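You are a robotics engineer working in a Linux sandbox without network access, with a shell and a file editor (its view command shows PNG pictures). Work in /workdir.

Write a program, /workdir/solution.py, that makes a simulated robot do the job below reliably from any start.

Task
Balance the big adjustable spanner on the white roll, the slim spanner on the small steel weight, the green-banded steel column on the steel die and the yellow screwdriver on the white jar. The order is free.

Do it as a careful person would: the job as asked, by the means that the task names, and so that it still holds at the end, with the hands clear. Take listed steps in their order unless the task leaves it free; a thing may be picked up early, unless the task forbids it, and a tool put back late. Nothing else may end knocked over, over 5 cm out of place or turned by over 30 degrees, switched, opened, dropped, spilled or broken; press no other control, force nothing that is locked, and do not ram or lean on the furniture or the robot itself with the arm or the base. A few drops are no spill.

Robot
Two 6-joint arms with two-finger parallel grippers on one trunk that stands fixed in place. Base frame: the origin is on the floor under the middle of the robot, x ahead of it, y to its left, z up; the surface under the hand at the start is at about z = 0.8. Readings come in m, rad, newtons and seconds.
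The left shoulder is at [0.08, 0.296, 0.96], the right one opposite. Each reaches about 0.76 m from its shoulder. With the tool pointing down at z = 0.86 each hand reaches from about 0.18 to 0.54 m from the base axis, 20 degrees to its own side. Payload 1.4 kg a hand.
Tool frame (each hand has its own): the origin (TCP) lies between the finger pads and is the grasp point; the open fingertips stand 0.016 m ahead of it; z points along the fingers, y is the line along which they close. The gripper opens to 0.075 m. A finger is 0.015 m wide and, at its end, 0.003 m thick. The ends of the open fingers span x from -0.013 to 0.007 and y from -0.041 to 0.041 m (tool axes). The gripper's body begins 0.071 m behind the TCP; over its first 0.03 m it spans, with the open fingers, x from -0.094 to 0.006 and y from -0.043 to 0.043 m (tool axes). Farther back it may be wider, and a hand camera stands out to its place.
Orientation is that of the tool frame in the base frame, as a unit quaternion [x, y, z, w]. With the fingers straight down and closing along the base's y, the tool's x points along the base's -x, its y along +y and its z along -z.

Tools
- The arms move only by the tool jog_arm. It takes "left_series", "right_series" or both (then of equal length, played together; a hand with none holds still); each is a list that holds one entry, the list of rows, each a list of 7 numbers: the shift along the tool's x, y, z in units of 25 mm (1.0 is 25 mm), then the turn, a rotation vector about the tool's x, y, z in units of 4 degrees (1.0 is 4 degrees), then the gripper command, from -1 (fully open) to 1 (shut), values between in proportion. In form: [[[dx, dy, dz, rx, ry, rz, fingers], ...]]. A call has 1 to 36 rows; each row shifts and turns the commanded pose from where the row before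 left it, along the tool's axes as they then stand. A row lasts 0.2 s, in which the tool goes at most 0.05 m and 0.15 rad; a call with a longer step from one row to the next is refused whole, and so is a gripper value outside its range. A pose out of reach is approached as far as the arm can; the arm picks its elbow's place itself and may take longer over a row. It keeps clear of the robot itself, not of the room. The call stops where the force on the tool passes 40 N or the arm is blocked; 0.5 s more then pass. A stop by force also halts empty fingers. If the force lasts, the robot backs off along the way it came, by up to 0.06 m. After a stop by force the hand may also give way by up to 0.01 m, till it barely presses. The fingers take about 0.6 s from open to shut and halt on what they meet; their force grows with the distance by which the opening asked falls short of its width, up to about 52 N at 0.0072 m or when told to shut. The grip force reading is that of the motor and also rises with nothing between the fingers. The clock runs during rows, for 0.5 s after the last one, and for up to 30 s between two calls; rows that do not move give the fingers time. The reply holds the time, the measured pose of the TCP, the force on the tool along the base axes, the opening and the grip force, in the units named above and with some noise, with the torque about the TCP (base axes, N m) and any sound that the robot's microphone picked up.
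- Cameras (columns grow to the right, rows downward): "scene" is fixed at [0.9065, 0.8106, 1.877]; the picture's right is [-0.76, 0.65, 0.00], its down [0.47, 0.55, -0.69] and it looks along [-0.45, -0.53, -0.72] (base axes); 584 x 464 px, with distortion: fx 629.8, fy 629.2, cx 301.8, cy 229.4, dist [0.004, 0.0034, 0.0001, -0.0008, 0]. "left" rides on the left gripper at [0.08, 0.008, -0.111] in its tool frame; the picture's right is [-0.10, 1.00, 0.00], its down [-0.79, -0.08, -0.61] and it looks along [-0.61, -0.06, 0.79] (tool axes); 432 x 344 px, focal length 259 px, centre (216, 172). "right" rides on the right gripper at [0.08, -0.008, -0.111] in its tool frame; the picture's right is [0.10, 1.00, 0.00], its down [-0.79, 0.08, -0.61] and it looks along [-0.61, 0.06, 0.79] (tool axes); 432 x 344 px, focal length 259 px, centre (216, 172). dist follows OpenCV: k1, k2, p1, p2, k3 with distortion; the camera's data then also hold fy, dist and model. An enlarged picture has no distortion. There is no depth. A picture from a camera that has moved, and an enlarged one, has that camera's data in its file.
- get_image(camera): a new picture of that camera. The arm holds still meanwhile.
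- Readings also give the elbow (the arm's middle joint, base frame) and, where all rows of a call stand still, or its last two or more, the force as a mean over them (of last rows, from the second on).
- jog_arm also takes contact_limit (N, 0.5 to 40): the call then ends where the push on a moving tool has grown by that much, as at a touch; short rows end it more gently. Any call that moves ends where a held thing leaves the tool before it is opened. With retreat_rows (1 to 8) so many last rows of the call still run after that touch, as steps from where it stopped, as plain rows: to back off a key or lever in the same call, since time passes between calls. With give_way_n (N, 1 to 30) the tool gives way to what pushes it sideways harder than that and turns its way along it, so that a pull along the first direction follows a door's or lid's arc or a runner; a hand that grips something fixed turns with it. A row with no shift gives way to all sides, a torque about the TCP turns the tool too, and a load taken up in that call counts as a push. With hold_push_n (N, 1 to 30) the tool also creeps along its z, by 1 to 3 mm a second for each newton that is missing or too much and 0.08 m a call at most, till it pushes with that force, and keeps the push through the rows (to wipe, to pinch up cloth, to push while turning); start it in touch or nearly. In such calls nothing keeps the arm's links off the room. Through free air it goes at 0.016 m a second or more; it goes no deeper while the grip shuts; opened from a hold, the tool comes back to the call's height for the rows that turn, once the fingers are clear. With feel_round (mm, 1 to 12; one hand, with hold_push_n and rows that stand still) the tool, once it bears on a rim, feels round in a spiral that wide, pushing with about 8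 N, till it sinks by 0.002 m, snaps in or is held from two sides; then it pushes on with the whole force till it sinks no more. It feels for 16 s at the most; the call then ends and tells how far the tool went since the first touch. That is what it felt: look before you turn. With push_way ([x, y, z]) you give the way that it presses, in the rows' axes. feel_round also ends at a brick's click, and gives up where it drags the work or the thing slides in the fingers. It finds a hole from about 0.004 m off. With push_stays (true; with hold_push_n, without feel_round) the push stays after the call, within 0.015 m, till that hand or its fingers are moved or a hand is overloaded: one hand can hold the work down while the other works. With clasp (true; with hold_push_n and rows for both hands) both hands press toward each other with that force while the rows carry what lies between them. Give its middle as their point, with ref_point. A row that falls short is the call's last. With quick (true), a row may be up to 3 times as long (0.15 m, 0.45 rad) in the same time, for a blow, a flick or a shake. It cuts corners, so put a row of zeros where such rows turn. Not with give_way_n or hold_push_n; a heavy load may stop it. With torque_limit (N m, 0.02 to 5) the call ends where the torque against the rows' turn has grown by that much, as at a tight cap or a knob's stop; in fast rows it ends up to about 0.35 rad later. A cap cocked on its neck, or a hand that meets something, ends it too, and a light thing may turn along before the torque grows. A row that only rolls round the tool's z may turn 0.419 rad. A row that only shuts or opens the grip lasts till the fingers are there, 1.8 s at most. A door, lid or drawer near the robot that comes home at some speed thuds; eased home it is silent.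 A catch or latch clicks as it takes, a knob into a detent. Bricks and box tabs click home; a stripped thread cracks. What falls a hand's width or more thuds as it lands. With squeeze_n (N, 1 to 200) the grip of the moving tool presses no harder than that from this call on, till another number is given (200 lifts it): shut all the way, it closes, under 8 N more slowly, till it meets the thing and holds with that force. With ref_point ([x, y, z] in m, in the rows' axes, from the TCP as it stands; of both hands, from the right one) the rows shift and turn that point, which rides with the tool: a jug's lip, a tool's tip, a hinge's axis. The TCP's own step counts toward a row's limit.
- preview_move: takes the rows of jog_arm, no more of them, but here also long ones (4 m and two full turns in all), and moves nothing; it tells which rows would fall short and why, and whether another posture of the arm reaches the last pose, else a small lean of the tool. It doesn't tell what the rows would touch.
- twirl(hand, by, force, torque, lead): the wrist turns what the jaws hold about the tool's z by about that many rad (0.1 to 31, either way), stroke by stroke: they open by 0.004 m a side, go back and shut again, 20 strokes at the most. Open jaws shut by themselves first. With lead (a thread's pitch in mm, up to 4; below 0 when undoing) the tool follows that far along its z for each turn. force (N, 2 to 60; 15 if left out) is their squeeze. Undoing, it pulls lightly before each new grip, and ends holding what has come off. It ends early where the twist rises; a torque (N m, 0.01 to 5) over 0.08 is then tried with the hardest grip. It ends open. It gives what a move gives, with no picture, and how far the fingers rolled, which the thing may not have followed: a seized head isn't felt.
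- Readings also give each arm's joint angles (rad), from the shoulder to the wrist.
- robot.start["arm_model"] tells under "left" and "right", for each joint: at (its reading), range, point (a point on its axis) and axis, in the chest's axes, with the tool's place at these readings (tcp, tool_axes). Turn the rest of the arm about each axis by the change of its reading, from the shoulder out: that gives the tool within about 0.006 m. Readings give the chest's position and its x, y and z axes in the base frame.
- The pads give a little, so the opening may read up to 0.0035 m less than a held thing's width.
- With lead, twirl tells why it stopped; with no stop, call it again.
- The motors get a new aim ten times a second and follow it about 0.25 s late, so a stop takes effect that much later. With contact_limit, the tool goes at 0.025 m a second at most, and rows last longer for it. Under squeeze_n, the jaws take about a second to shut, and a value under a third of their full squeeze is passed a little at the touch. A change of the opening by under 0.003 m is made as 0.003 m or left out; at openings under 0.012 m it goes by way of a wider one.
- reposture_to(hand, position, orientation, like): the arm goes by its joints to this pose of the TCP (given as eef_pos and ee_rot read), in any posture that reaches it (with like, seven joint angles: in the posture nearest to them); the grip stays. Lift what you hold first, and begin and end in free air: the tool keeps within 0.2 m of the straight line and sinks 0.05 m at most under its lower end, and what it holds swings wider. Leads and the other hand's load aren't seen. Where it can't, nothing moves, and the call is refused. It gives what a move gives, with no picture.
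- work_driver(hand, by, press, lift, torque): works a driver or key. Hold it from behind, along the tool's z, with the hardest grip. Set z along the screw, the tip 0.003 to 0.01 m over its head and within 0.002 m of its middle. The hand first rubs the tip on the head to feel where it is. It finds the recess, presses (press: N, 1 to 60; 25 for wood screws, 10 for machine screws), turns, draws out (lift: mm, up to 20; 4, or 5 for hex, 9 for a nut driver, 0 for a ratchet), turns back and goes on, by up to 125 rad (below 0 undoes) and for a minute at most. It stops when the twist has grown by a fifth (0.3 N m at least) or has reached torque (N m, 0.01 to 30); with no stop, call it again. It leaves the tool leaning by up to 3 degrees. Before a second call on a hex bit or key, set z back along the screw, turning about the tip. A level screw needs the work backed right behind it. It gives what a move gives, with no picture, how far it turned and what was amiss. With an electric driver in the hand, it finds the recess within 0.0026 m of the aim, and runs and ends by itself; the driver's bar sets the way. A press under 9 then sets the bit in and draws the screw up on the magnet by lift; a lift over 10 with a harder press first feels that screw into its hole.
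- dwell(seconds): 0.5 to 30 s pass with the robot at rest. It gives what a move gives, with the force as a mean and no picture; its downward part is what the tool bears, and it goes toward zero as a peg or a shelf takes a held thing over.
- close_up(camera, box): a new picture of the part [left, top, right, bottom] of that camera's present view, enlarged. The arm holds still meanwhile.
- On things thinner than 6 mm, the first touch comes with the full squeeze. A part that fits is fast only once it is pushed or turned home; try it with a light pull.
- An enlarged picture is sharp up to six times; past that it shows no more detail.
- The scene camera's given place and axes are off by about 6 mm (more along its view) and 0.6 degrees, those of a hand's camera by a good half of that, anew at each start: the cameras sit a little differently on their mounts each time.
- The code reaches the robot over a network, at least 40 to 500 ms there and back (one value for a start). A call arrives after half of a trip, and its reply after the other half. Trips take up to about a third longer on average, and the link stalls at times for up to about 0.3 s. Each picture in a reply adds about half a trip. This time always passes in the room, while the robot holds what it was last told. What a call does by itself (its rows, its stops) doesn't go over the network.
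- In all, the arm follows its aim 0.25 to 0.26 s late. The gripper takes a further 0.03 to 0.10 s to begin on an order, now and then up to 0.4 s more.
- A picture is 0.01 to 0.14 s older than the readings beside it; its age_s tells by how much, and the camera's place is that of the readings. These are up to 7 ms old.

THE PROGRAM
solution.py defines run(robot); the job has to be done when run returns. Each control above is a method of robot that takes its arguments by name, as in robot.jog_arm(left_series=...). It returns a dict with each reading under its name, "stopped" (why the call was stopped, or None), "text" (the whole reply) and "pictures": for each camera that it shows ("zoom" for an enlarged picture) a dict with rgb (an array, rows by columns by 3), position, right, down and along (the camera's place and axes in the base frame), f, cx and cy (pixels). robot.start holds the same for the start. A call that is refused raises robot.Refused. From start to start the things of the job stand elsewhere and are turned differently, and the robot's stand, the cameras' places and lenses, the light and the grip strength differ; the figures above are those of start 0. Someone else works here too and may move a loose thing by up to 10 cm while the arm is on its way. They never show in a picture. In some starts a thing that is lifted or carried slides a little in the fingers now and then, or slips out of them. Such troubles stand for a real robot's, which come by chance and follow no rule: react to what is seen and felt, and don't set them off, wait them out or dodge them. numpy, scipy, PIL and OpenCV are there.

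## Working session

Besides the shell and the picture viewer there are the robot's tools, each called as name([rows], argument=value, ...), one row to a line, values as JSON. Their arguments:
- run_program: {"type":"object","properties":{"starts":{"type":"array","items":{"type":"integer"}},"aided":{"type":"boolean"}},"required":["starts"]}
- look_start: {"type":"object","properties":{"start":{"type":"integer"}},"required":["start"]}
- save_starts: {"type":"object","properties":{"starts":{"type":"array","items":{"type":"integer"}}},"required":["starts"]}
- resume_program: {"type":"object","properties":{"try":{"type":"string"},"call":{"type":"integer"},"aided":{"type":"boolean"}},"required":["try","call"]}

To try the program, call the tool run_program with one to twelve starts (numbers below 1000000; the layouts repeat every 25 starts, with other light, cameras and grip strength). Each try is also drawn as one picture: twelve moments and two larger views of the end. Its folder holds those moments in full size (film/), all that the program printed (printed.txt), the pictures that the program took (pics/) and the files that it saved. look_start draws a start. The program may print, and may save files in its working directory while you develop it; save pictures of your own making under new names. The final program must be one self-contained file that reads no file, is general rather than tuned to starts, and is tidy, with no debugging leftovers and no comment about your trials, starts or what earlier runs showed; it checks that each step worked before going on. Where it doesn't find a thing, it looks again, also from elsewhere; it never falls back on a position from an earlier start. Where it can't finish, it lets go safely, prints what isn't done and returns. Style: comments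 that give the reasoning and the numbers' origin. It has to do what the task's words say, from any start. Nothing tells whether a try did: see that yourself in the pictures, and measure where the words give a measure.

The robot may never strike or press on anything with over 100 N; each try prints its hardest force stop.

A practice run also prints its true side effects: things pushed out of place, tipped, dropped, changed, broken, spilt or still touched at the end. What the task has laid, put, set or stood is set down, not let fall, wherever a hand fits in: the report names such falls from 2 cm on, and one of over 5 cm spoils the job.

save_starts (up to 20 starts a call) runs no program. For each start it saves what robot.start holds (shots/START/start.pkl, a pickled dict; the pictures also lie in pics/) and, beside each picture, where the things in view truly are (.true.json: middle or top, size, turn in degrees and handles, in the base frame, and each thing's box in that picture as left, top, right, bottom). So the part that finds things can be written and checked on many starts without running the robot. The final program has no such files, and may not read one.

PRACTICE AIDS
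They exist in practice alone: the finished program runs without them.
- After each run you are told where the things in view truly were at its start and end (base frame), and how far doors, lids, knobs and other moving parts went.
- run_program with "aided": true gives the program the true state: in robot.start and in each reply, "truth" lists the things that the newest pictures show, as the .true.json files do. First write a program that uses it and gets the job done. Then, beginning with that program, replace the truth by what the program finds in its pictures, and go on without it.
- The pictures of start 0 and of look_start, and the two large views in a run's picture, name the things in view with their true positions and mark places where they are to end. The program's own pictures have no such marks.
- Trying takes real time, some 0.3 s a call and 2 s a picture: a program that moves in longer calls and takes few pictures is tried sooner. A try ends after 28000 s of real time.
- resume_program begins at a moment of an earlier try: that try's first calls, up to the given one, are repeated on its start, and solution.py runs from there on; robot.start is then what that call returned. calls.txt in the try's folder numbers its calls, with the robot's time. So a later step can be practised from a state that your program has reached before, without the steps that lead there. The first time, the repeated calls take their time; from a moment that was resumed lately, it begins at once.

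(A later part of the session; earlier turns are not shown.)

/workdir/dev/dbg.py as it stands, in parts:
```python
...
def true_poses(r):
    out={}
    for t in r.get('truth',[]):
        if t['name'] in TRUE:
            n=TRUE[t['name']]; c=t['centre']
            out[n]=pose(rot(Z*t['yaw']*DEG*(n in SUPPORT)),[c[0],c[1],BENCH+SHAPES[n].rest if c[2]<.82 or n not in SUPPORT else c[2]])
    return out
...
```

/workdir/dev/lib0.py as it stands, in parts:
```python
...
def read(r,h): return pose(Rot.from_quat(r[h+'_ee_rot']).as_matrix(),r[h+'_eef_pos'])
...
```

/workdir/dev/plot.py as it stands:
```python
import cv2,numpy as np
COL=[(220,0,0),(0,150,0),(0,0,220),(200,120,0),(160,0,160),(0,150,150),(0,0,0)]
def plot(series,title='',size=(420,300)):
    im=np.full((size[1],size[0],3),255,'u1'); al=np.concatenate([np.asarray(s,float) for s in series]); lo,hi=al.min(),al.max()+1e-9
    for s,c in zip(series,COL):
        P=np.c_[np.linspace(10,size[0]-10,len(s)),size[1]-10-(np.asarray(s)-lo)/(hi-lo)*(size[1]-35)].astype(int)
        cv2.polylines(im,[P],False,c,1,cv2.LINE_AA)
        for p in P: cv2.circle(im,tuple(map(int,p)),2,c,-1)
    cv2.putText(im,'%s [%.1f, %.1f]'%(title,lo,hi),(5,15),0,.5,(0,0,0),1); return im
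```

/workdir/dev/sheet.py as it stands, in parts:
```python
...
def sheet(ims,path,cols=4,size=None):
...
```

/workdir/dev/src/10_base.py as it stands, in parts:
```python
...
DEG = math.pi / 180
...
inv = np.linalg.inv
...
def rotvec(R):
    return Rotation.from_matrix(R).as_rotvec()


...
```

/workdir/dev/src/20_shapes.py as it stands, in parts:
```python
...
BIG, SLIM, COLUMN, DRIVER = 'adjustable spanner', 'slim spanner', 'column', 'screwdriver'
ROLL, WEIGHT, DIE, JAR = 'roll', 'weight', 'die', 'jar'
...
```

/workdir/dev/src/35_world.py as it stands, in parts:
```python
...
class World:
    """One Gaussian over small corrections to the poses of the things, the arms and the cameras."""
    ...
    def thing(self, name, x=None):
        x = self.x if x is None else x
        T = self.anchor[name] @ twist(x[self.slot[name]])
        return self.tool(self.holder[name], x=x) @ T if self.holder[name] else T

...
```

```bash
cd /workdir; cat dev/src/37_seek.py dev/src/40_plan.py
```

```text
# ---------------------------------------------------------------------------------------------
# Finding a thing anew.

ON_BENCH = sigmas((25, 25, .3), (.3, .3, 4))       # a thing that lies or stands flat, somewhere near
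WORK_AREA = np.array([(.22, -.76), (.76, .64)])    # corners of the part of the bench that a hand reaches


def on_bench(name, xy, yaw=0.):
    return pose(rot(yaw * Z), [*xy, BENCH + SHAPES[name].rest])


class Seeker:
    """Slides a thing's outline over the bench, at every turn, in one picture."""
    STEP = 2.5 * MM
    LAYER = 15 * MM              # an outline is split into layers this thick, each slid in its own plane
    RIM = 50                     # steps by which the longest tool reaches beyond its middle

    def __init__(self, world, view, area, mask):
        self.view, self.camera, self.low = view, world.camera(view), area[0]
        self.cells = np.ceil((area[1] - area[0]) / self.STEP).astype(int) + 1
        self.distance = norm(np.r_[area.mean(0), BENCH] - self.camera[:3, 3])
        self.responses = view.responses(self.STEP * view.f / self.distance, mask)
        self.planes = {}

    def plane(self, kind, layer):
        if (kind, layer) not in self.planes:
            corner = np.r_[self.low - self.RIM * self.STEP, BENCH + (layer + .4) * self.LAYER]
            H = self.view.K @ self.camera[:3, :3].T @ np.c_[self.STEP * X, self.STEP * Y, corner - self.camera[:3, 3]]
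            size = tuple(int(n) for n in self.cells + 2 * self.RIM)
            flat = cv2.warpPerspective(self.responses[kind], H, size, borderValue=CHANCE,
                                       flags=cv2.INTER_LINEAR | cv2.WARP_INVERSE_MAP)
            rows, columns = np.ogrid[:size[1], :size[0]]
            flat[H[2, 0] * columns + H[2, 1] * rows + H[2, 2] < 20 * MM] = CHANCE     # behind the camera
            self.planes[kind, layer] = flat
        return self.planes[kind, layer]

    def places(self, name, keep):
        """The likeliest poses of the thing, best first."""
        shape, eye = SHAPES[name], self.camera[:3, 3]
        yaws = np.arange(0, 180 if name == COLUMN else 360, 3) * DEG if name in SUPPORT else [0.]
        best, turn = np.zeros((2, *self.cells[::-1]), 'f4')
        # An outline changes with the line of sight, so the area is taken in patches some 25 degrees wide.
        cuts = [np.linspace(0, n, int(n * self.STEP / (.45 * self.distance)) + 2).astype(int) for n in self.cells]
        for (x0, x1), (y0, y1) in itertools.product(*(zip(cut, cut[1:]) for cut in cuts)):
            middle = self.low + self.STEP * np.array([x0 + x1, y0 + y1]) / 2
            if not self.view.holds(self.view.pixels(at(inv(self.camera), [*middle, BENCH])), -self.view.f / 2):
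                continue
            for yaw in yaws:
                T = inv(self.camera) @ on_bench(name, middle, yaw)
                C, kinds, W = Outline(self.view, shape.edges(inv(T)[:3, 3]), T, shape.paint).template()
                P = at(self.camera, C)
                layers = np.maximum((P[:, 2] - BENCH) // self.LAYER, 0).astype(int)
                P = eye + (P - eye) * ((BENCH + (layers + .4) * self.LAYER - eye[2]) / (P[:, 2] - eye[2]))[:, None]
                steps = np.clip(np.round((P[:, :2] - middle) / self.STEP), -self.RIM, self.RIM).astype(int) + self.RIM
                score = np.zeros((y1 - y0, x1 - x0), 'f4')
                for (i, j), kind, layer, w in zip(steps, kinds, layers, W):
                    score = cv2.scaleAdd(self.plane(kind, layer)[y0 + j:y1 + j, x0 + i:x1 + i], w, score)
                turn[y0:y1, x0:x1][score > best[y0:y1, x0:x1]] = yaw
                best[y0:y1, x0:x1] = np.maximum(best[y0:y1, x0:x1], score)
        found = []
        for _ in range(keep):
            j, i = np.unravel_index(best.argmax(), best.shape)
            found.append((float(best[j, i]), on_bench(name, self.low + self.STEP * np.array([i, j]), turn[j, i])))
            cv2.circle(best, (int(i), int(j)), 4, 0, -1)
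        return found


def mosaic(tiles):
    """One picture from four enlarged quarters (the top left first), and a mask of their seams."""
    first = tiles[0]
    height, width = first['rgb'].shape[:2]
    rgb, seams = np.zeros((2 * height, 2 * width, 3), 'u1'), np.ones((2 * height, 2 * width), 'u1')
    for tile in tiles:
        k = first['f'] / tile['f']
        move = np.array([[k, 0, first['cx'] - k * tile['cx']], [0, k, first['cy'] - k * tile['cy']]])
        cv2.warpAffine(tile['rgb'], move, rgb.shape[1::-1], rgb, borderMode=cv2.BORDER_TRANSPARENT)
        inner = np.pad(np.ones(np.array(tile['rgb'].shape[:2]) - 8, 'u1'), 4)
        seams[cv2.warpAffine(inner, move, rgb.shape[1::-1]) > 0] = 0
    return dict(first, rgb=rgb), seams


# ---------------------------------------------------------------------------------------------
# Planning: how to hold each tool, at what turn to leave it, and in which order.

class Handling:
    """How a tool is held and laid (mm along its x, unless said otherwise).

    balance: the point that goes over the middle of the support.
    grips:   where to hold it, with the hand's camera toward its -x end and toward its +x end.
    width:   what the fingers measure there.
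    tips:    height of the fingertips over the bench while they shut.
    under:   how far its underside, where it meets the support, lies below its origin.
    tilts:   sideways leans of the hand (degrees) that its section allows.
    """

    def __init__(self, balance, grips, width, tips, under, tilts=(0,)):
        self.balance, self.grips, self.width = np.array(balance) * MM, np.array(grips) * MM, width * MM
        self.tips, self.under, self.tilts = tips * MM, under * MM, np.array(tilts) * DEG
        self.opening = self.width + 18 * MM


# The thin tools are held to one side of their balance point, so that the fingers pass beside the
# narrow support and the camera has it in view.
HANDLING = {
    BIG: Handling(balance=(26, 0), grips=(12, 12), width=20.5, tips=.5, under=7),
    SLIM: Handling(balance=(6, 0), grips=(28, -16), width=13.5, tips=0, under=1.8),
    COLUMN: Handling(balance=(0, 0), grips=(18, -18), width=9.6, tips=.5, under=4.8, tilts=(0, -8, 8, -15, 15)),
    DRIVER: Handling(balance=(-42, 0), grips=(-45, -45), width=31, tips=3, under=15.3,
                     tilts=(0, -10, 10, -20, 20, -28, 28)),
}
PAD = np.array([1, 0, 12]) * MM          # the middle of what grips, in tool axes
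RISE = 30 * MM                           # the straight stretch above every grasp and every support
PARKED = np.array([-1.55, .1, 1.65, 1.35, 1.57, 0])      # swung out to the side, over the floor


def fingertips(opening):
    return np.array([(x, side * (opening / 2 / MM + y), z)
                     for x, z in ((7, 16), (-8, 12)) for y in (0, 3) for side in (1, -1)]) * MM


def hand_points(opening):
    """Points on the outside of the hand, in tool axes."""
    points = []
    for z, far, thick in ((16, -4, 3), (4, -16, 5), (-12, -29, 8), (-30, -44, 15), (-50, -60, 23), (-66, -60, 25)):
        points += [(x, side * (opening / 2 / MM + y), z) for x in np.linspace(far, 7, 2 + int(-far / 15))
                   for y in (0, thick) for side in (1, -1)]
    points += itertools.product(np.linspace(-94, 8, 7), np.linspace(-60, 60, 7), (-71,))      # body and rail
    points += itertools.product((-94, -44, 8), (-45, 0, 45), (-105, -150, -200))              # motor and wrist
    points += itertools.product((30, 55, 75, 100), (-25, 0, 25), (-98, -130))                 # camera on its stalk
    return np.array(points) * MM


def beads(name):
    """A tool as a row of balls: middles and radii."""
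    rows = {BIG: [(-97, 11), (25, 12), (45, 23), (82, 27)], SLIM: [(-77, 11), (-60, 7), (50, 9), (73, 15)],
            COLUMN: [(-73, 7), (73, 7)], DRIVER: [(-94, 17), (-45, 16), (-10, 13), (5, 4), (100, 4)]}[name]
    x, radius = np.array(rows).T * MM
    along = np.linspace(x[0], x[-1], 21)
    return np.outer(along, X), np.interp(along, x, radius)


def tool_points(name):
    middles, radii = beads(name)
    thick = np.minimum(radii, SHAPES[name].top)
    return np.vstack([middles + np.outer(r, way) for r, way in ((radii, Y), (radii, -Y), (thick, -Z))]
                     + [middles[[0, -1]] + np.outer(radii[[0, -1]] * [-1, 1], X)])


def gap(points, name, T):
    """The least distance from the points to a thing at pose T."""
    local, shape = at(inv(T), points), SHAPES[name]
    if name in SUPPORT:
        middles, radii = beads(name)
        aside = (np.hypot(local[:, :1] - middles[:, 0], local[:, 1:2]) - radii).min(1)
        over = abs(local[:, 2]) - shape.top
    else:
        aside, over = np.hypot(local[:, 0], local[:, 1]) - shape.radius, local[:, 2] - shape.top
    return float((np.hypot(np.maximum(aside, 0), np.maximum(over, 0)) + np.minimum(np.maximum(aside, over), 0)).min())


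def crowding(distance):
    """The cost of passing this near to something: nothing from 30 mm on, prohibitive under about 6 mm."""
    return (max(0., 30 * MM - distance) / (18 * MM)) ** 2 + 20 * max(0., 1 - distance / (8 * MM))


def grasp_pose(name, flip, lean, tilt, grip=None):
    """The tool frame in a lying thing's axes: leaning along the thing, and tilted across it."""
    how = HANDLING[name]
    R = rot(flip * math.pi * Z) @ rot(tilt * X) @ rot(-lean * Y) @ DOWN
    lowest = (fingertips(how.opening) @ R.T)[:, 2].min()
    p = np.array([0, 0, how.tips - SHAPES[name].rest - lowest])
    pad = R @ PAD
    p[0] = (how.grips[flip] if grip is None else grip) - pad[0]
    p[1] = -p[2] * math.tan(tilt) * (-1) ** flip        # the thing's axis stays midway between the pads
    return pose(R, p)


def resting_pose(name, support, yaw):
    """A tool lying level on its support, which stands at the pose `support`."""
    how = HANDLING[name]
    top = support[:3, 3] + (SHAPES[SUPPORT[name]].top + how.under) * Z
    return pose(rot(yaw * Z), top) @ shift([*-how.balance, 0])


class Move:
    """One way to bring a tool from `start` to `end`; `grasp` is the hand's pose in the tool's axes."""

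    def __init__(self, name, hand, grasp, start, end, cost):
        self.name, self.hand, self.grasp, self.start, self.end, self.cost = name, hand, grasp, start, end, cost

    def sweep(self, T):
        """What the hand and the tool take up while the tool is at T."""
        opening = HANDLING[self.name].opening
        return np.vstack([at(T @ self.grasp, hand_points(opening)), at(T, tool_points(self.name))])


class Planner:
    def __init__(self, world):
        self.world = world
        self.free = None         # corners of the stretch of bench known to be clear of tall furniture

    def note_free_ground(self):
        """The things were laid clear of the monitors and the oven, so the ground that they span is free."""
        points = np.vstack([at(self.world.thing(name), SHAPES[name].points)[:, :2]
                            for name in self.world.anchor if not self.world.holder[name]]
                           + ([] if self.free is None else [self.free]))
        self.free = np.array([points.min(0), points.max(0)])

    def trespass(self, points):
        """The cost of reaching out beyond that ground; there is open floor on the robot's side."""
        points = points[points[:, 0] > self.free[0, 0]]
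        beyond = np.r_[0, points[:, 0] - self.free[1, 0], points[:, 1] - self.free[1, 1], self.free[0, 1] - points[:, 1]]
        return (max(0., beyond.max() - 20 * MM) / (40 * MM)) ** 2

    def strain(self, hand, T):
        """The cost of working at T: the arm is least exact near its limits and needs room to correct."""
        least = min(slack(self.world.joints_for(hand, shift(up * Z) @ T)) for up in (0, RISE))
        return math.inf if least < .04 else (max(0., .3 - least) / .2) ** 2

    def grasps(self, name, T, hands=SIDE):
        """The ways to grasp a tool lying at T: cost, hand, the hand's pose in the tool's axes."""
        found = []
        for hand, flip, lean, tilt in itertools.product(hands, (0, 1), np.arange(-20, 45, 5) * DEG, HANDLING[name].tilts):
            grasp = grasp_pose(name, flip, lean, tilt)
            cost = self.strain(hand, T @ grasp) + (lean / DEG / (30 if lean > 0 else 15)) ** 2 + (tilt / DEG / 18) ** 2
            if cost < math.inf:
                points = at(T @ grasp, hand_points(HANDLING[name].opening))
                body = points[hand_points(0)[:, 2] < -40 * MM]
                found.append((cost + crowding(body[:, 2].min() - BENCH) + self.trespass(points), hand, grasp))
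        return found

    def moves(self, name, start, grasps, obstacles, keep=24):
        """The best ways to bring a tool to its support, each ending at a different turn."""
        support, options = self.world.thing(SUPPORT[name]), []
        for cost, hand, grasp in grasps:
            if norm(support[:2, 3] - SHOULDER[hand][:2]) > .72:
                continue
            if start is not None:
                points = at(start @ grasp, hand_points(HANDLING[name].opening))
                cost += sum(crowding(gap(points, other, self.world.thing(other))) for other in obstacles)
            for yaw in np.arange(0, 360, 10) * DEG:
                end = resting_pose(name, support, yaw)
                options.append((cost + self.strain(hand, end @ grasp), yaw, Move(name, hand, grasp, start, end, 0)))
        best = {}
        for cost, yaw, move in sorted(options, key=lambda option: option[0]):
            if cost < best.get(yaw, (math.inf,))[0]:
                points = move.sweep(move.end)
                move.cost = cost + self.trespass(points) + sum(
                    crowding(gap(points, other, self.world.thing(other))) for other in obstacles if other != SUPPORT[name])
                best[yaw] = min(best.get(yaw, (math.inf,)), (move.cost, move), key=lambda option: option[0])
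        return [move for _, move in sorted(best.values(), key=lambda option: option[0])[:keep]]

    def next_move(self, names):
        """The first move of the cheapest order, counting how each tool is in the others' way before and after."""
        fixed = [other for other in self.world.anchor if other not in names]
        moves = {name: self.moves(name, self.world.thing(name), self.grasps(name, self.world.thing(name)), fixed)
                 for name in names}
        names = [name for name in names if moves[name]]
        if not names:
            return None
        sweeps = {name: [np.vstack([move.sweep(move.start), move.sweep(move.end)]) for move in moves[name]] for name in names}

        def spread(table, *axes):
            """Lays a table of costs along its tools' axes of the table of all choices."""
            table = np.array(table).transpose(np.argsort([names.index(name) for name in axes]))
            return table.reshape([len(moves[name]) if name in axes else 1 for name in names])

        before = {}              # what it costs to do a before b
        for a, b in itertools.permutations(names, 2):
            lying = [crowding(gap(points, b, self.world.thing(b))) for points in sweeps[a]]
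            placed = [[crowding(gap(points, a, move.end) - 10 * MM) for points in sweeps[b]] for move in moves[a]]
            before[a, b] = spread(lying, a) + spread(placed, a, b)
        alone = sum(spread([move.cost for move in moves[name]], name) for name in names)
        options = []
        for order in itertools.permutations(names):
            # The column is the easiest to upset, so it is best left till late.
            total = alone + sum(before[pair] + .3 * (pair[0] == COLUMN) for pair in itertools.combinations(order, 2))
            choice = np.unravel_index(total.argmin(), total.shape)
            options.append((total.min(), [moves[name][choice[names.index(name)]] for name in order]))
        self.last = min(options, key=lambda option: option[0])
        return self.last[1][0]

    def above(self, hand, T, height):
        """Joint angles for the pose T raised by `height`: drawn in or leant outward if it must be."""
        out = unit((T[:3, 3] - SHOULDER[hand]) * [1, 1, 0])
        changes = sorted(itertools.product(range(0, 160, 8), range(-30, 45, 3)), key=lambda c: c[0] / 8 + abs(c[1]) / 2)
        for inward, lean in changes:
            R = rot(lean * DEG * np.cross(out, Z)) @ T[:3, :3]
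            q = self.world.joints_for(hand, pose(R, T[:3, 3] + height * Z - inward * MM * out))
            if slack(q) > .04:
                return q
        return None

    def route(self, hand, q_from, q_to, load=None):
        """Postures from one to the other: the lowest way over the things that passes them widely."""
        world = self.world
        points = hand_points(world.opening[hand])
        if load:
            points = np.vstack([points, at(world.in_hand(load), tool_points(load))])
        others = [(name, world.thing(name)) for name in world.anchor if name != load]
        ends = [world.tool(hand, q) for q in (q_from, q_to)]

        def risk(q):
            P = at(world.tool(hand, q), points)
            nearest = min([P[:, 2].min() - BENCH] + [gap(P, name, T) for name, T in others])
            return crowding(nearest) + self.trespass(P)

        allowed, options = max(risk(q_from), risk(q_to)), []
        for level, tuck in itertools.product((0, .9, .93, .96, .99, 1.02), (0, .5, 1)):
            via = [q if T[2, 3] >= level else self.above(hand, T, level - T[2, 3]) for q, T in zip((q_from, q_to), ends)]
            if any(q is None for q in via):
                continue
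            middle = (via[0] + via[1]) / 2
            middle[1:4] += tuck * (PARKED - middle)[1:4]
            way = [q_from, via[0], middle, via[1], q_to]
            worst = max(risk(a + (b - a) * t) for a, b in zip(way, way[1:])
                        for t in np.linspace(0, 1, 2 + int(abs(b - a).max() / .08)))
            options.append((max(worst - allowed, 0) + 3 * max(level - .87, 0) + .2 * tuck, way))
            if options[-1][0] == 0:
                break
        return min(options, key=lambda option: option[0])[1]
```

```bash
cd /workdir; cat dev/src/50_arm.py dev/src/60_job.py dev/hook.py dev/dbg.py dev/load.py dev/sheet.py; ls runs/011_start10; cat runs/011_start10/log.txt | head -80
```

```text
# ---------------------------------------------------------------------------------------------
# Moving an arm and looking through its camera.

class Trouble(Exception):
    """A step did not work out; the message says what was seen or felt."""


class Arm:
    def __init__(self, robot, world, hand):
        self.robot, self.world, self.hand = robot, world, hand
        self.reading = read_pose(robot.start, hand)
        self.command = self.reading.copy()       # rows are steps from the commanded pose, so it is tracked
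        self.fingers = -1.
        self.load = None                         # the tool in this hand

    @property
    def q(self):
        return self.world.q[self.hand]

    @property
    def opening(self):
        return self.world.opening[self.hand]

    @property
    def tool(self):
        return self.world.tool(self.hand)

    def play(self, poses, **options):
        """Commands the poses one after another, a row for each."""
        for first in range(0, len(poses), 36):
            rows = []
            for T in poses[first:first + 36]:
                step = inv(self.command) @ T
                rows.append([*(step[:3, 3] / (25 * MM)).tolist(), *(rotvec(step[:3, :3]) / (4 * DEG)).tolist(), self.fingers])
                self.command = T
            reply = self.robot.jog_arm(**{self.hand + '_series': [rows]}, **options)
            self.reading = read_pose(reply, self.hand)
            self.world.moved(self.hand, self.reading)
            self.world.opening[self.hand] = reply[self.hand + '_grip_width']
            if reply['stopped']:
                self.command = self.reading.copy()
                raise Trouble('the %s arm stopped: %s' % (self.hand, reply['stopped']))

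    def travel(self, way, speed=.15):
        """Goes through the postures, straight in the joints, at some m/s, easing in and out."""
        corners = [self.command]
        for a, b in zip(way, way[1:]):
            corners += [forward(self.hand, a + (b - a) * t) for t in np.linspace(0, 1, 2 + int(abs(b - a).max() / .05))[1:]]
        steps = [inv(a) @ b for a, b in zip(corners, corners[1:])]
        steps = [np.r_[step[:3, 3], rotvec(step[:3, :3])] for step in steps]
        # A row lasts 0.2 s; a turn counts as the way of a point 0.25 m out.
        rows = np.cumsum([0] + [max(norm(step[:3]), .25 * norm(step[3:]), 1e-6) / (.2 * speed) for step in steps])
        pace = np.r_[.3, .6, np.ones(int(rows[-1])), .6, .3]
        where = np.interp(np.cumsum(pace) / pace.sum() * rows[-1], rows, np.arange(len(rows)))
        index = np.minimum(where.astype(int), len(steps) - 1)
        self.play([corners[k] @ twist((t - k) * steps[k]) for k, t in zip(index, where)])

    def aim(self, T):
        """The reading at which the tool is truly at T."""
        q = self.world.joints_for(self.hand, T)
        if slack(q) < -.02:
            raise Trouble('a pose is out of the %s arm\'s reach' % self.hand)
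        return forward(self.hand, q)

    def nudge(self, move, R=None, pace=8 * MM):
        """Shifts the command by `move` (base axes) and turns it to R, at `pace` a row."""
        turn = np.zeros(3) if R is None else rotvec(R @ self.command[:3, :3].T)
        goal = pose(rot(turn) @ self.command[:3, :3], self.command[:3, 3] + move)
        if slack(inverse(self.hand, goal)) < -.1:
            raise Trouble('a pose is out of the %s arm\'s reach' % self.hand)
        n = 1 + int(max(norm(move) / pace, norm(turn) / (6 * pace)))
        self.play([pose(rot(turn * t) @ self.command[:3, :3], self.command[:3, 3] + move * t) for t in np.arange(1, n + 1) / n])

    def settle(self, T, within=1.5 * MM):
        """Goes straight to T in free air, and makes up for the joints' friction in the level directions."""
        goal = self.aim(T)
        self.nudge(goal[:3, 3] - self.reading[:3, 3], goal[:3, :3])
        for _ in range(6):
            error = goal[:3, 3] - self.reading[:3, 3]
            if norm(error[:2]) < within and error[2] < 3 * MM:
                break
            self.nudge(error * [.8, .8, error[2] > 0])

    def lower(self, T, within=.7 * MM):
        """Comes down to T in ever shorter steps, correcting sideways.  True if something stops it first.

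        Friction lets the tool trail its command by some mm.  Once the tool has begun to follow, that
        lag is steady to about 1.5 mm; where it grows by 3 mm the tool bears on something, with a few N.
        """
        goal, stalled, following = self.aim(T), 0., False
        for _ in range(40):
            error = goal[:3, 3] - self.reading[:3, 3]
            height, aside = -error[2], norm(error[:2])
            if height < .3 * MM:
                return False
            step = max(.8 * MM, min(height / 2, 8 * MM))
            if aside > within + height / 5 and height > 1.2 * MM:
                step = 0.
            was = self.reading[2, 3]
            self.nudge(np.r_[.8 * error[:2], -step], goal[:3, :3], pace=4 * MM)
            sunk = was - self.reading[2, 3]
            following = following or sunk > .7 * MM
            stalled = max(0., stalled + step - 1.5 * sunk)
            if stalled > (3 if following else 12) * MM:
                return True
        return False

    def open_to(self, opening):
        self.fingers = float(1 - 2 * min(opening, 75 * MM) / (75 * MM))
        self.play([self.command] * 2)

    def shut(self):
        self.fingers = 1.
        self.play([self.command] * 2)

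    def view(self):
        return View(self.hand, self.robot.get_image(camera=self.hand)['pictures'][self.hand])


def enlarged(robot, view, pixels, most=4.):
    """A new, enlarged picture of the part of a view that holds these pixels."""
    pixels = np.clip(pixels, 0, view.size)
    low, high = pixels.min(0) - 8, pixels.max(0) + 8
    size = view.size * np.clip(((high - low) / view.size).max(), 1 / most, 1)
    corner = np.clip((low + high - size) / 2, 0, view.size - size)
    reply = robot.close_up(camera=view.camera, box=[int(v) for v in (*corner, *(corner + size))])
    return View(view.camera, reply['pictures']['zoom'])


# ---------------------------------------------------------------------------------------------
# The job.

class Job:
    def __init__(self, robot):
        self.robot, self.world = robot, World(robot.start)
        self.planner = Planner(self.world)
        self.arms = {hand: Arm(robot, self.world, hand) for hand in SIDE}

    def go(self, arm, q):
        arm.travel(self.planner.route(arm.hand, arm.q, q, arm.load), .1 if arm.load else .18)

    def look(self, arm, closely=()):
        """Looks through a hand's camera, then closer at the named things.  Gives each thing's quality."""
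        view = arm.view()
        outlines = self.world.observe(view)
        pixels = [outlines[name].uv for name in closely if name in outlines]
        if pixels:
            closer = self.world.observe(enlarged(self.robot, view, np.vstack(pixels)), search=False)
            outlines.update({name: closer[name] for name in closely if name in closer})
        return {name: outline.quality for name, outline in outlines.items()}

    def prepare(self, arm):
        """Parks an arm, and there finds its camera's true place from the fingers against the bright floor."""
        raised = self.planner.above(arm.hand, arm.tool, max(0., .97 - arm.tool[2, 3]))
        arm.travel([arm.q, raised, np.r_[raised[0], PARKED[1:]], PARKED], .18)
        view = arm.view()
        outline = self.world.observe(view, [FINGERS])[FINGERS]
        self.world.observe(enlarged(self.robot, view, outline.uv[outline.P[:, 2] > -25 * MM]), [FINGERS], search=False)

    def survey(self):
        width, height = self.robot.start['pictures']['scene']['rgb'].shape[1::-1]
        tiles = [self.robot.close_up(camera='scene', box=[u, v, u + width // 2, v + height // 2])['pictures']['zoom']
                 for v in (0, height // 2) for u in (0, width // 2)]
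        picture, seams = mosaic(tiles)
        view = View('scene', picture)
        seeker = Seeker(self.world, view, WORK_AREA, seams)
        for name in SHAPES:
            self.world.put(name, seeker.places(name, 1)[0][1], ON_BENCH)
            self.world.x, self.world.P, _ = self.world.fit(view, [name], self.world.x, (2, 1.5, 1, 1, .5, .5))
        self.planner.note_free_ground()

    def pick(self, move):
        arm, name, world, how = self.arms[move.hand], move.name, self.world, HANDLING[move.name]

        def grasp(up):
            return shift(up * Z) @ world.thing(name) @ move.grasp

        arm.fingers = float(1 - 2 * how.opening / (75 * MM))
        self.go(arm, self.planner.above(arm.hand, grasp(0), .11))
        self.look(arm)
        self.go(arm, self.planner.above(arm.hand, grasp(0), .065))
        self.look(arm)
        arm.settle(grasp(RISE))
        self.look(arm, [name])
        arm.lower(grasp(9 * MM), 1.5 * MM)
        self.look(arm, [name])
        arm.lower(grasp(0), 1.5 * MM)
        self.look(arm, [name])
        arm.shut()
        world.put(name, world.thing(name), sigmas((2, 3, 2), (4, 2, 2)), arm.hand)
        arm.load = name
        self.look(arm, [name])
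        world.loosen((arm.hand, 'drift'), sigmas(1.5, .4))
        world.loosen(name, sigmas((1, .3, 1), (2, 2, 1)))
        arm.nudge(RISE * Z)
        self.look(arm, [name])

    def place(self, move):
        arm, name, world, support = self.arms[move.hand], move.name, self.world, SUPPORT[move.name]

        def laid(up):
            return shift(up * Z) @ resting_pose(name, world.thing(support), heading(move.end)) @ inv(world.in_hand(name))

        self.go(arm, self.planner.above(arm.hand, laid(0), .05))
        world.loosen(name, sigmas((2, .3, 1), (2, 2, 1)))
        self.look(arm, [name, support])
        arm.settle(laid(20 * MM))
        self.look(arm, [name, support])
        arm.lower(laid(6 * MM))
        self.look(arm, [support])
        arm.lower(laid(-.5 * MM))
        self.look(arm, [support])
        arm.open_to(arm.opening + 8 * MM)
        world.put(name, world.thing(name), sigmas((2, 2, 1), (4, 3, 2)))
        arm.load = None
        self.look(arm, [name, support])
        arm.open_to(HANDLING[name].opening + 6 * MM)
        arm.nudge(RISE * Z)
        self.go(arm, self.planner.above(arm.hand, arm.tool, .04))
        self.look(arm, [name, support])

    def run(self):
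        for arm in self.arms.values():
            self.prepare(arm)
        self.survey()
        todo, last = list(SUPPORT), None
        while todo:
            move = self.planner.next_move(todo)
            if move is None:
                break
            if last and last != move.hand:
                self.go(self.arms[last], PARKED)
            last = move.hand
            self.pick(move)
            self.place(move)
            todo.remove(move.name)
        self.go(self.arms[last], PARKED)


def run(robot):
    Job(robot).run()
# dev only: logging
LOG=open('log.txt','w'); IMS=[]; TRUTH={}; CALLS=[0]; REC=[]
def note(*a): print('[%d]'%CALLS[0],*a,file=LOG,flush=True)
class Spy:
    def __init__(s,r): s.r=r; s.start=r.start; s.Refused=r.Refused
    def __getattr__(s,k):
        f=getattr(s.r,k)
        def g(**kw):
            CALLS[0]+=1; r=f(**kw); s.last=r
            for t in r.get('truth',None) or []:
                if t['name'] in TRUE: TRUTH[TRUE[t['name']]]=t
            if r.get('stopped'): note('STOPPED',r['stopped'])
            if 'sound' in r['text'].lower() or 'thud' in r['text'].lower(): note('SOUND',[l for l in r['text'].split('\n') if 'sound' in l.lower() or 'thud' in l.lower()])
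            return r
        return g
def rel6(T): return np.r_[T[:3,3]*1e3,rotvec(T[:3,:3])/DEG]
_obs=World.observe
def observe(s,view,names=None,search=True):
    import copy
    if RECORD: REC.append((len(IMS),copy.deepcopy({k:v for k,v in s.__dict__.items()}),view.camera,dict(rgb=view.rgb,f=view.f,cx=view.centre[0]+.5,cy=view.centre[1]+.5,position=view.given[:3,3],right=view.given[:3,0],down=view.given[:3,1],along=view.given[:3,2]),names,search,dict(TRUTH)))
    o=_obs(s,view,names,search); im=draw(view,o,text=str(len(IMS))); cv2.imwrite('v%03d.jpg'%len(IMS),im[...,::-1]); IMS.append(0); return o
World.observe=observe; RECORD=True
CUR=[None]
_look=Job.look
def look(s,arm,*a,**k):
    q=_look(s,arm,*a,**k); w=s.world; m=CUR[0]; t=''
    if m is not None and m.name in w.anchor:
        n=m.name; T=w.thing(n); su=SUPPORT[n]
        if su in w.anchor and norm(T[:2,3]-w.thing(su)[:2,3])<.07 and T[2,3]>.83:
            t+='rest '+str(rel6(inv(resting_pose(n,w.thing(su),heading(T)))@T))
            if n in TRUTH and su in TRUTH:
                a=TRUTH[n]; d=rot(-a['yaw']*DEG*Z)@(np.array(TRUTH[su]['centre'])-a['centre'])*1e3; t+=' true sup@%.1f,%.1f z%.0f tilt%s'%(d[0],d[1],a['centre'][2]*1e3,a['tilt'])
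        else: t+='grasp '+str(rel6(inv(T)@arm.tool@inv(m.grasp)))
        if w.holder[n]: t+=' inhand '+str(rel6(m.grasp@w.in_hand(n)))
    note('v%d'%(len(IMS)-1),t,'w%.1f'%(arm.opening*1e3),' '.join('%s %.2f'%(n[:3],v) for n,v in q.items() if m is None or n in(m.name,SUPPORT[m.name]) or v<SEEN)); return q
Job.look=look
_pick=Job.pick
def pick(s,m,*a,**k):
    CUR[0]=m; z=m.grasp[:3,2]; fl=int(m.grasp[0,0]>0); note('PICK %s %s f%d l%3d t%3d %.1f'%(m.name,m.hand,fl,round(math.asin(z[0])/DEG*(-1)**fl),round(math.atan2(z[1],-z[2])/DEG),m.cost)); return _pick(s,m,*a,**k)
Job.pick=pick
_lower=Arm.lower
def lower(s,T,*a,**k):
    c=CALLS[0]; r=_lower(s,T,*a,**k); note('  lower n=%d touch=%s err'%(CALLS[0]-c,r),(s.tool[:3,3]-T[:3,3])*1e3,'lag',(s.reading[:3,3]-s.command[:3,3])*1e3); return r
Arm.lower=lower
def run(robot):
    import traceback
    try: Job(Spy(robot)).run()
    except Exception: note(traceback.format_exc()); print(traceback.format_exc()[-400:])
    pickle.dump(REC,open('rec.pkl','wb'))
import pickle,time,glob,sys,os
np.set_printoptions(precision=1,suppress=True,linewidth=200)
TRUE={'adjustable spanner':BIG,'spanner':SLIM,'green-banded steel column':COLUMN,'flat screwdriver':DRIVER,'label roll':ROLL,'test weight':WEIGHT,'pellet die':DIE,'blending jar':JAR}
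def true_poses(r):
    out={}
    for t in r.get('truth',[]):
        if t['name'] in TRUE:
            n=TRUE[t['name']]; c=t['centre']
            out[n]=pose(rot(Z*t['yaw']*DEG*(n in SUPPORT)),[c[0],c[1],BENCH+SHAPES[n].rest if c[2]<.82 or n not in SUPPORT else c[2]])
    return out
def draw(view,outlines,scale=1,gamma=.7,mask=None,text=''):
    im=(255*(view.rgb/255.)**gamma).astype('u1')
    if mask is not None: im[cv2.morphologyEx(mask,cv2.MORPH_GRADIENT,np.ones((2,2),'u1'))>0]=(0,120,255)
    im=cv2.resize(im,None,fx=scale,fy=scale,interpolation=cv2.INTER_CUBIC)
    for n,o in outlines.items():
        off,w=view.nearest_edges(o.uv,o.normals,1.)
        for p,ww in zip(o.uv,w): cv2.circle(im,tuple(map(int,np.round(((p+.5)*scale-.5)*16))),10,(0,255,0) if ww>.25 else (255,0,255),-1,cv2.LINE_AA,4)
    cv2.putText(im,text+' '+' '.join('%s %.2f'%(n[:3],getattr(o,'quality',0)) for n,o in outlines.items()),(3,im.shape[0]-6),0,.42,(255,255,0),1,cv2.LINE_AA)
    return im
import glob,sys
sys.path.insert(0,'/workdir/dev')
for _f in sorted(glob.glob('/workdir/dev/src/*.py'))+['/workdir/dev/dbg.py']: exec(compile(open(_f).read(),_f,'exec'))
from sheet import sheet
from plot import plot
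import cv2,numpy as np
def sheet(ims,path,cols=4,size=None):
    size=size or (max(i.shape[1] for i in ims),max(i.shape[0] for i in ims))
    rows=(len(ims)+cols-1)//cols
    S=np.zeros((rows*size[1],cols*size[0],3),np.uint8)
    for k,im in enumerate(ims):
        s=min(size[0]/im.shape[1],size[1]/im.shape[0])
        if abs(s-1)>.02: im=cv2.resize(im,None,fx=s,fy=s,interpolation=cv2.INTER_AREA if s<1 else cv2.INTER_CUBIC)
        im=im[:size[1],:size[0]]
        S[(k//cols)*size[1]:(k//cols)*size[1]+im.shape[0],(k%cols)*size[0]:(k%cols)*size[0]+im.shape[1]]=im
    cv2.imwrite(path,S[...,::-1])
calls.txt
film
film.png
log.txt
pics
printed.txt
rec.pkl
solution.py
v000.jpg
v001.jpg
v002.jpg
v003.jpg
v004.jpg
v005.jpg
v006.jpg
v007.jpg
v008.jpg
v009.jpg
v010.jpg
v011.jpg
v012.jpg
v013.jpg
v014.jpg
v015.jpg
[10] PICK adjustable spanner right f0 l  5 t  0 0.2
[12] v4 grasp [-12.  -11.2 111.5  -1.4  -0.6   2.8] w38.1 adj 0.36
[14] v5 grasp [ 1.5 -3.  69.  -1.  -0.1  0.2] w38.1 adj 0.41
[17] v7 grasp [-0.6 -0.4 30.2 -0.9  0.3 -0.2] w38.1 adj 0.32
[24]   lower n=7 touch=False err [-0.6 -0.5  0.3] lag [1.8 0.2 4.1]
[26] v9 grasp [ 0.8  1.1  9.3 -0.5  0.1 -0.2] w38.1 adj 0.34
[30]   lower n=4 touch=False err [-0.6 -0.4 -0.9] lag [1.7 0.3 2.9]
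[32] v11 grasp [-0.3  0.3 -0.7 -0.3  0.3 -0.3] w38.1 adj 0.38
[35] v13 grasp [ 4.3 -0.3  0.7 -0.7  1.7 -0.9] inhand [-4.2  0.2 -0.8  0.7 -1.7  0.9] w24.6 adj 0.66
[38] v15 grasp [ 4.2 -0.3  1.1 -0.3  2.2 -0.8] inhand [-4.1  0.3 -1.2  0.3 -2.2  0.8] w24.6 adj 0.62
[39] STOPPED stopped in row 5 (right hand): the held thing left the tool; the commanded pose is now the measured one
[39] Traceback (most recent call last):
  File "solution.py", line 1308, in run
    try: Job(Spy(robot)).run()
         ~~~~~~~~~~~~~~~~~~~^^
  File "solution.py", line 1236, in run
    self.place(move)
    ~~~~~~~~~~^^^^^^
  File "solution.py", line 1205, in place
    self.go(arm, self.planner.above(arm.hand, laid(0), .05))
    ~~~~~~~^^^^^^^^^^^^^^^^^^^^^^^^^^^^^^^^^^^^^^^^^^^^^^^^^
  File "solution.py", line 1141, in go
    arm.travel(self.planner.route(arm.hand, arm.q, q, arm.load), .1 if arm.load else .18)
    ~~~~~~~~~~^^^^^^^^^^^^^^^^^^^^^^^^^^^^^^^^^^^^^^^^^^^^^^^^^^^^^^^^^^^^^^^^^^^^^^^^^^^
  File "solution.py", line 1057, in travel
    self.play([corners[k] @ twist((t - k) * steps[k]) for k, t in zip(index, where)])
    ~~~~~~~~~^^^^^^^^^^^^^^^^^^^^^^^^^^^^^^^^^^^^^^^^^^^^^^^^^^^^^^^^^^^^^^^^^^^^^^^^
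  File "solution.py", line 1043, in play
    raise Trouble('the %s arm stopped: %s' % (self.hand, reply['stopped']))
<run_path>.Trouble: the right arm stopped: stopped in row 5 (right hand): the held thing left the tool; the commanded pose is now the measured one
```

```bash
cd /workdir; cat > dev/vs.py <<'E'
import sys,cv2
sys.path.insert(0,'/workdir/dev')
from sheet import sheet
d=sys.argv[1]; ids=[]
for a in sys.argv[2].split(','):
    if '-' in a: x,y=a.split('-'); ids+=range(int(x),int(y)+1)
    else: ids.append(int(a))
ims=[cv2.imread('%s/v%03d.jpg'%(d,i))[...,::-1] for i in ids]
sheet(ims,'/workdir/viz/s.png',cols=int(sys.argv[3]) if len(sys.argv)>3 else 3)
E
python dev/vs.py runs/011_start10 4,5,7,9,10,11,12,13,15; cat runs/011_start10/calls.txt | tail -12 | cut -c1-200; cat runs/011_start10/printed.txt | tail -5
```

```text
28 51.6 s jog_arm
29 52.5 s jog_arm
30 53.4 s jog_arm
31 53.6 s get_image
32 54.2 s close_up
33 55.6 s jog_arm
34 55.8 s get_image
35 56.6 s close_up
36 58.3 s jog_arm
37 58.5 s get_image
38 59.2 s close_up
39 61.8 s jog_arm
    ~~~~~~~~~^^^^^^^^^^^^^^^^^^^^^^^^^^^^^^^^^^^^^^^^^^^^^^^^^^^^^^^^^^^^^^^^^^^^^^^^
  File "solution.py", line 1043, in play
    raise Trouble('the %s arm stopped: %s' % (self.hand, reply['stopped']))
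<run_path>.Trouble: the right arm stopped: stopped in row 5 (right hand): the held thing left the tool; the commanded pose is now the measured one
```

View /workdir/viz/s.png

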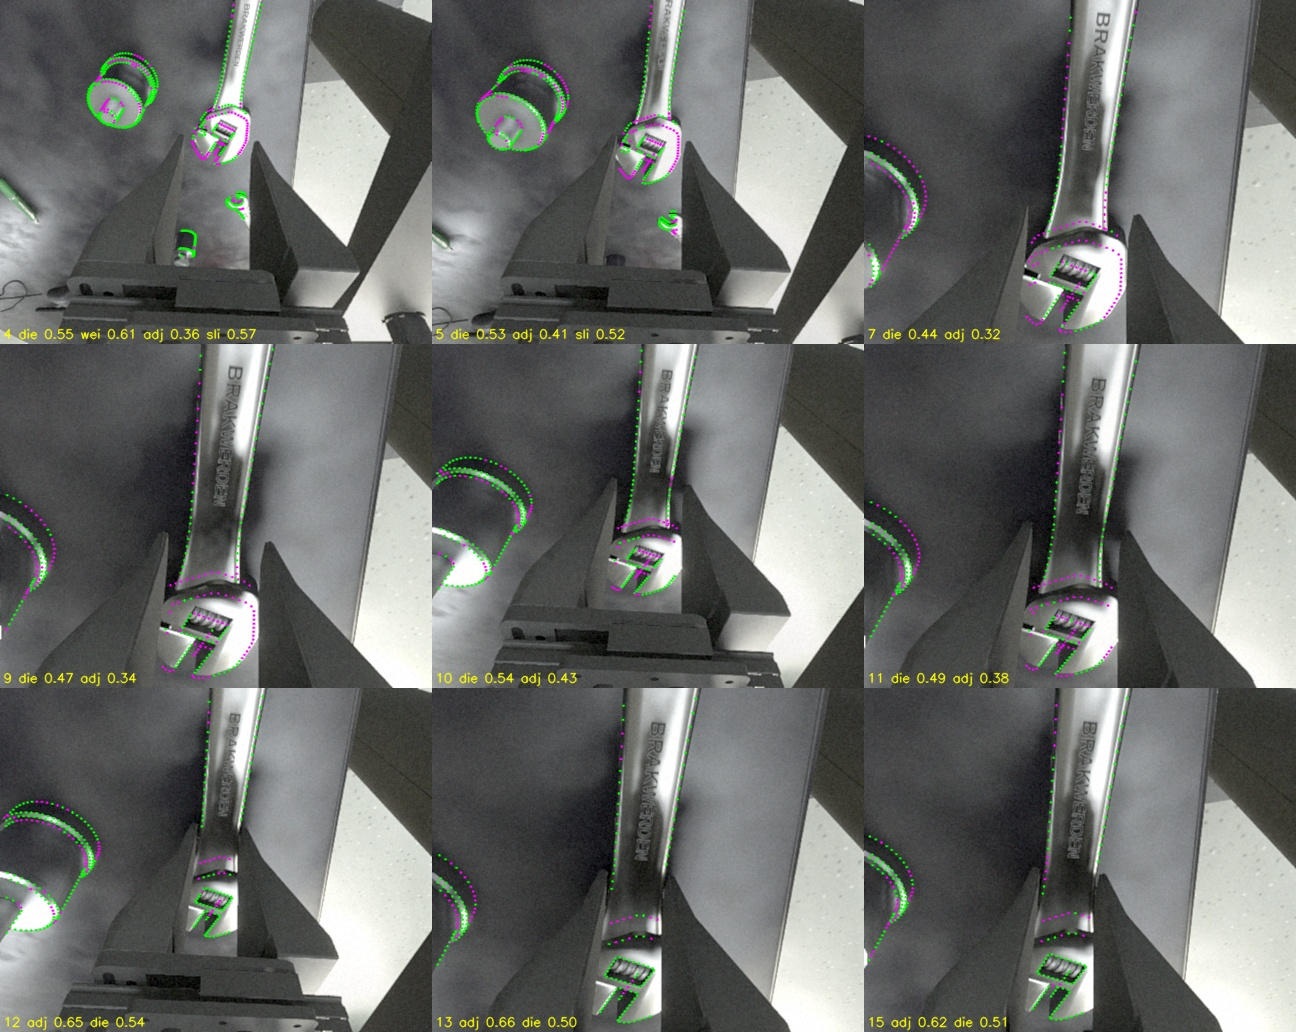

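```bash
cd /workdir; cat > dev/t11.py <<'E'
exec(open('/workdir/dev/load.py').read())
def rel6(T): return np.r_[T[:3,3]*1e3,rotvec(T[:3,:3])/DEG]
def getw(r):
    w=World.__new__(World); import copy; w.__dict__=copy.deepcopy(r[1]); return w
if __name__=='__main__':
    R=pickle.load(open(sys.argv[1]+'/rec.pkl','rb'))
    for r in R[4:]:
        w=getw(r); tp=true_poses({'truth':list(r[6].values())})
        print(r[0],r[2])
        for n in w.anchor:
            if n in tp and (r[0]==4 or n in (BIG,DIE)):
                s=w.slot[n]; print('   ',n[:8].ljust(8),rel6(inv(tp[n])@w.thing(n)),np.sqrt(np.diag(w.P)[s])*np.r_[[1e3]*3,[1/DEG]*3])
E
python dev/t11.py runs/011_start10 | head -50; python - <<'E'
import json,glob,collections
S=collections.defaultdict(set)
for f in glob.glob('/workdir/shots/*/pics/*scene*.true.json'):
    d=json.load(open(f))
    for t in (d if isinstance(d,list) else d.get('things',d.get('truth'))):
        S[t['name']].add(tuple(t.get('size',[])))
for k,v in S.items(): print(k,list(v)[:4],len(v))
E
```

```text
4 right
    adjustab [-4.5 -7.1  0.   0.1  0.2  0.5] [6.2 7.5 0.3 0.3 0.2 0.5]
    slim spa [10.7 -7.8  0.   0.  -0.1  2.2] [6.4 6.3 0.3 0.3 0.3 0.6]
    column   [  -3.    12.1   -0.     0.     0.  -179.8] [7.6 6.4 0.3 0.3 0.3 0.7]
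    screwdri [-11.1  -2.1  -0.    0.   -0.   -0.6] [5.6 6.  0.3 0.3 0.3 0.6]
    roll     [  1.4 -10.9  -0.    0.    0.1  -0. ] [9.4 7.2 0.3 0.3 0.3 4. ]
    weight   [-1.6 -9.1 -0.   0.   0.  -0. ] [6.2 5.9 0.3 0.3 0.3 4. ]
    die      [  1.  -12.1   0.   -0.1  -0.   -0. ] [7.3 6.1 0.3 0.3 0.3 4. ]
    jar      [  1.1 -11.7  -0.    0.1   0.   -0.8] [5.9 5.9 0.3 0.3 0.3 4. ]
5 right
    adjustab [ 0.6  0.2 -0.1  0.3  0.2  0.5] [4.7 5.4 0.3 0.3 0.2 0.5]
    die      [-2.3 -4.3  0.3  0.2  0.   2.7] [5.3 4.6 0.3 0.2 0.3 2.4]
6 right
    adjustab [ 0.6  0.1 -0.1  0.4  0.2  0.6] [4.6 5.3 0.3 0.3 0.2 0.5]
    die      [-1.8 -4.1  0.4  0.4  0.   2.1] [5.2 4.6 0.3 0.2 0.2 2.4]
7 right
    adjustab [ 0.6  0.2 -0.1  0.5  0.2  0.6] [4.6 5.3 0.3 0.3 0.2 0.5]
    die      [-1.6 -4.1  0.4  0.4 -0.   1.2] [5.1 4.6 0.3 0.2 0.2 2.4]
8 right
    adjustab [ 0.8  0.  -0.1  0.5  0.2  0.6] [4.6 5.2 0.3 0.3 0.2 0.5]
    die      [-1.1 -4.1  0.4  0.4 -0.1  1.1] [5.1 4.6 0.3 0.2 0.2 2.4]
9 right
    adjustab [ 0.6 -0.2 -0.1  0.5  0.2  0.7] [4.6 5.2 0.2 0.3 0.2 0.5]
    die      [-0.8 -4.4  0.4  0.4 -0.1  1.6] [5.1 4.6 0.3 0.2 0.2 2.3]
10 right
    adjustab [ 0.7 -0.2 -0.1  0.5  0.1  0.7] [4.6 5.2 0.2 0.3 0.2 0.5]
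    die      [-0.6 -4.3  0.4  0.3 -0.1  1.5] [5.1 4.6 0.3 0.2 0.2 2.3]
11 right
    adjustab [ 0.7  0.  -0.1  0.5  0.1  0.7] [4.6 5.2 0.2 0.3 0.2 0.5]
    die      [-0.8 -4.2  0.4  0.3 -0.1  1.2] [5.1 4.6 0.3 0.2 0.2 2.3]
12 right
    adjustab [ 0.7  0.  -0.1  0.4  0.1  0.7] [2. 3. 2. 4. 2. 2.]
    die      [-0.8 -4.3  0.4  0.3 -0.1  1.2] [5.1 4.6 0.3 0.2 0.2 2.3]
13 right
    adjustab [-3.6  0.8 -1.5  1.2 -1.2  1.3] [0.9 0.2 0.8 1.4 0.4 0.2]
    die      [-0.8 -4.3  0.4  0.3 -0.1  1.1] [5.1 4.6 0.3 0.2 0.2 2.3]
14 right
    adjustab [-4.6  0.9 -0.7  2.  -0.6  1.3] [1.2 0.3 1.1 2.2 2.  1. ]
    die      [-0.8 -4.3  0.4  0.3 -0.1  1.1] [5.1 4.6 0.3 0.2 0.2 2.3]
15 right
    adjustab [-5.   1.2 -0.9  1.5 -0.9  1.2] [0.7 0.2 0.7 1.3 0.4 0.2]
    die      [-0.8 -4.3  0.4  0.3 -0.1  1.1] [5.1 4.6 0.3 0.2 0.2 2.3]
adjustable spanner [(0.208, 0.056, 0.015)] 1
label roll [(0.068, 0.068, 0.04)] 1
spanner [(0.174, 0.03, 0.009)] 1
test weight [(0.03, 0.03, 0.046)] 1
green-banded steel column [(0.156, 0.012, 0.014)] 1
pellet die [(0.048, 0.048, 0.066)] 1
flat screwdriver [(0.214, 0.034, 0.031)] 1
blending jar [(0.062, 0.062, 0.085)] 1
columns drawer [()] 1
pen [(0.142, 0.012, 0.01)] 1
keyboard [(0.44, 0.135, 0.026)] 1
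computer mouse [(0.063, 0.112, 0.038)] 1
left monitor panel [()] 1
signal cable [()] 1
middle monitor panel [()] 1
middle monitor [(0.22, 0.18, 0.297)] 1
```

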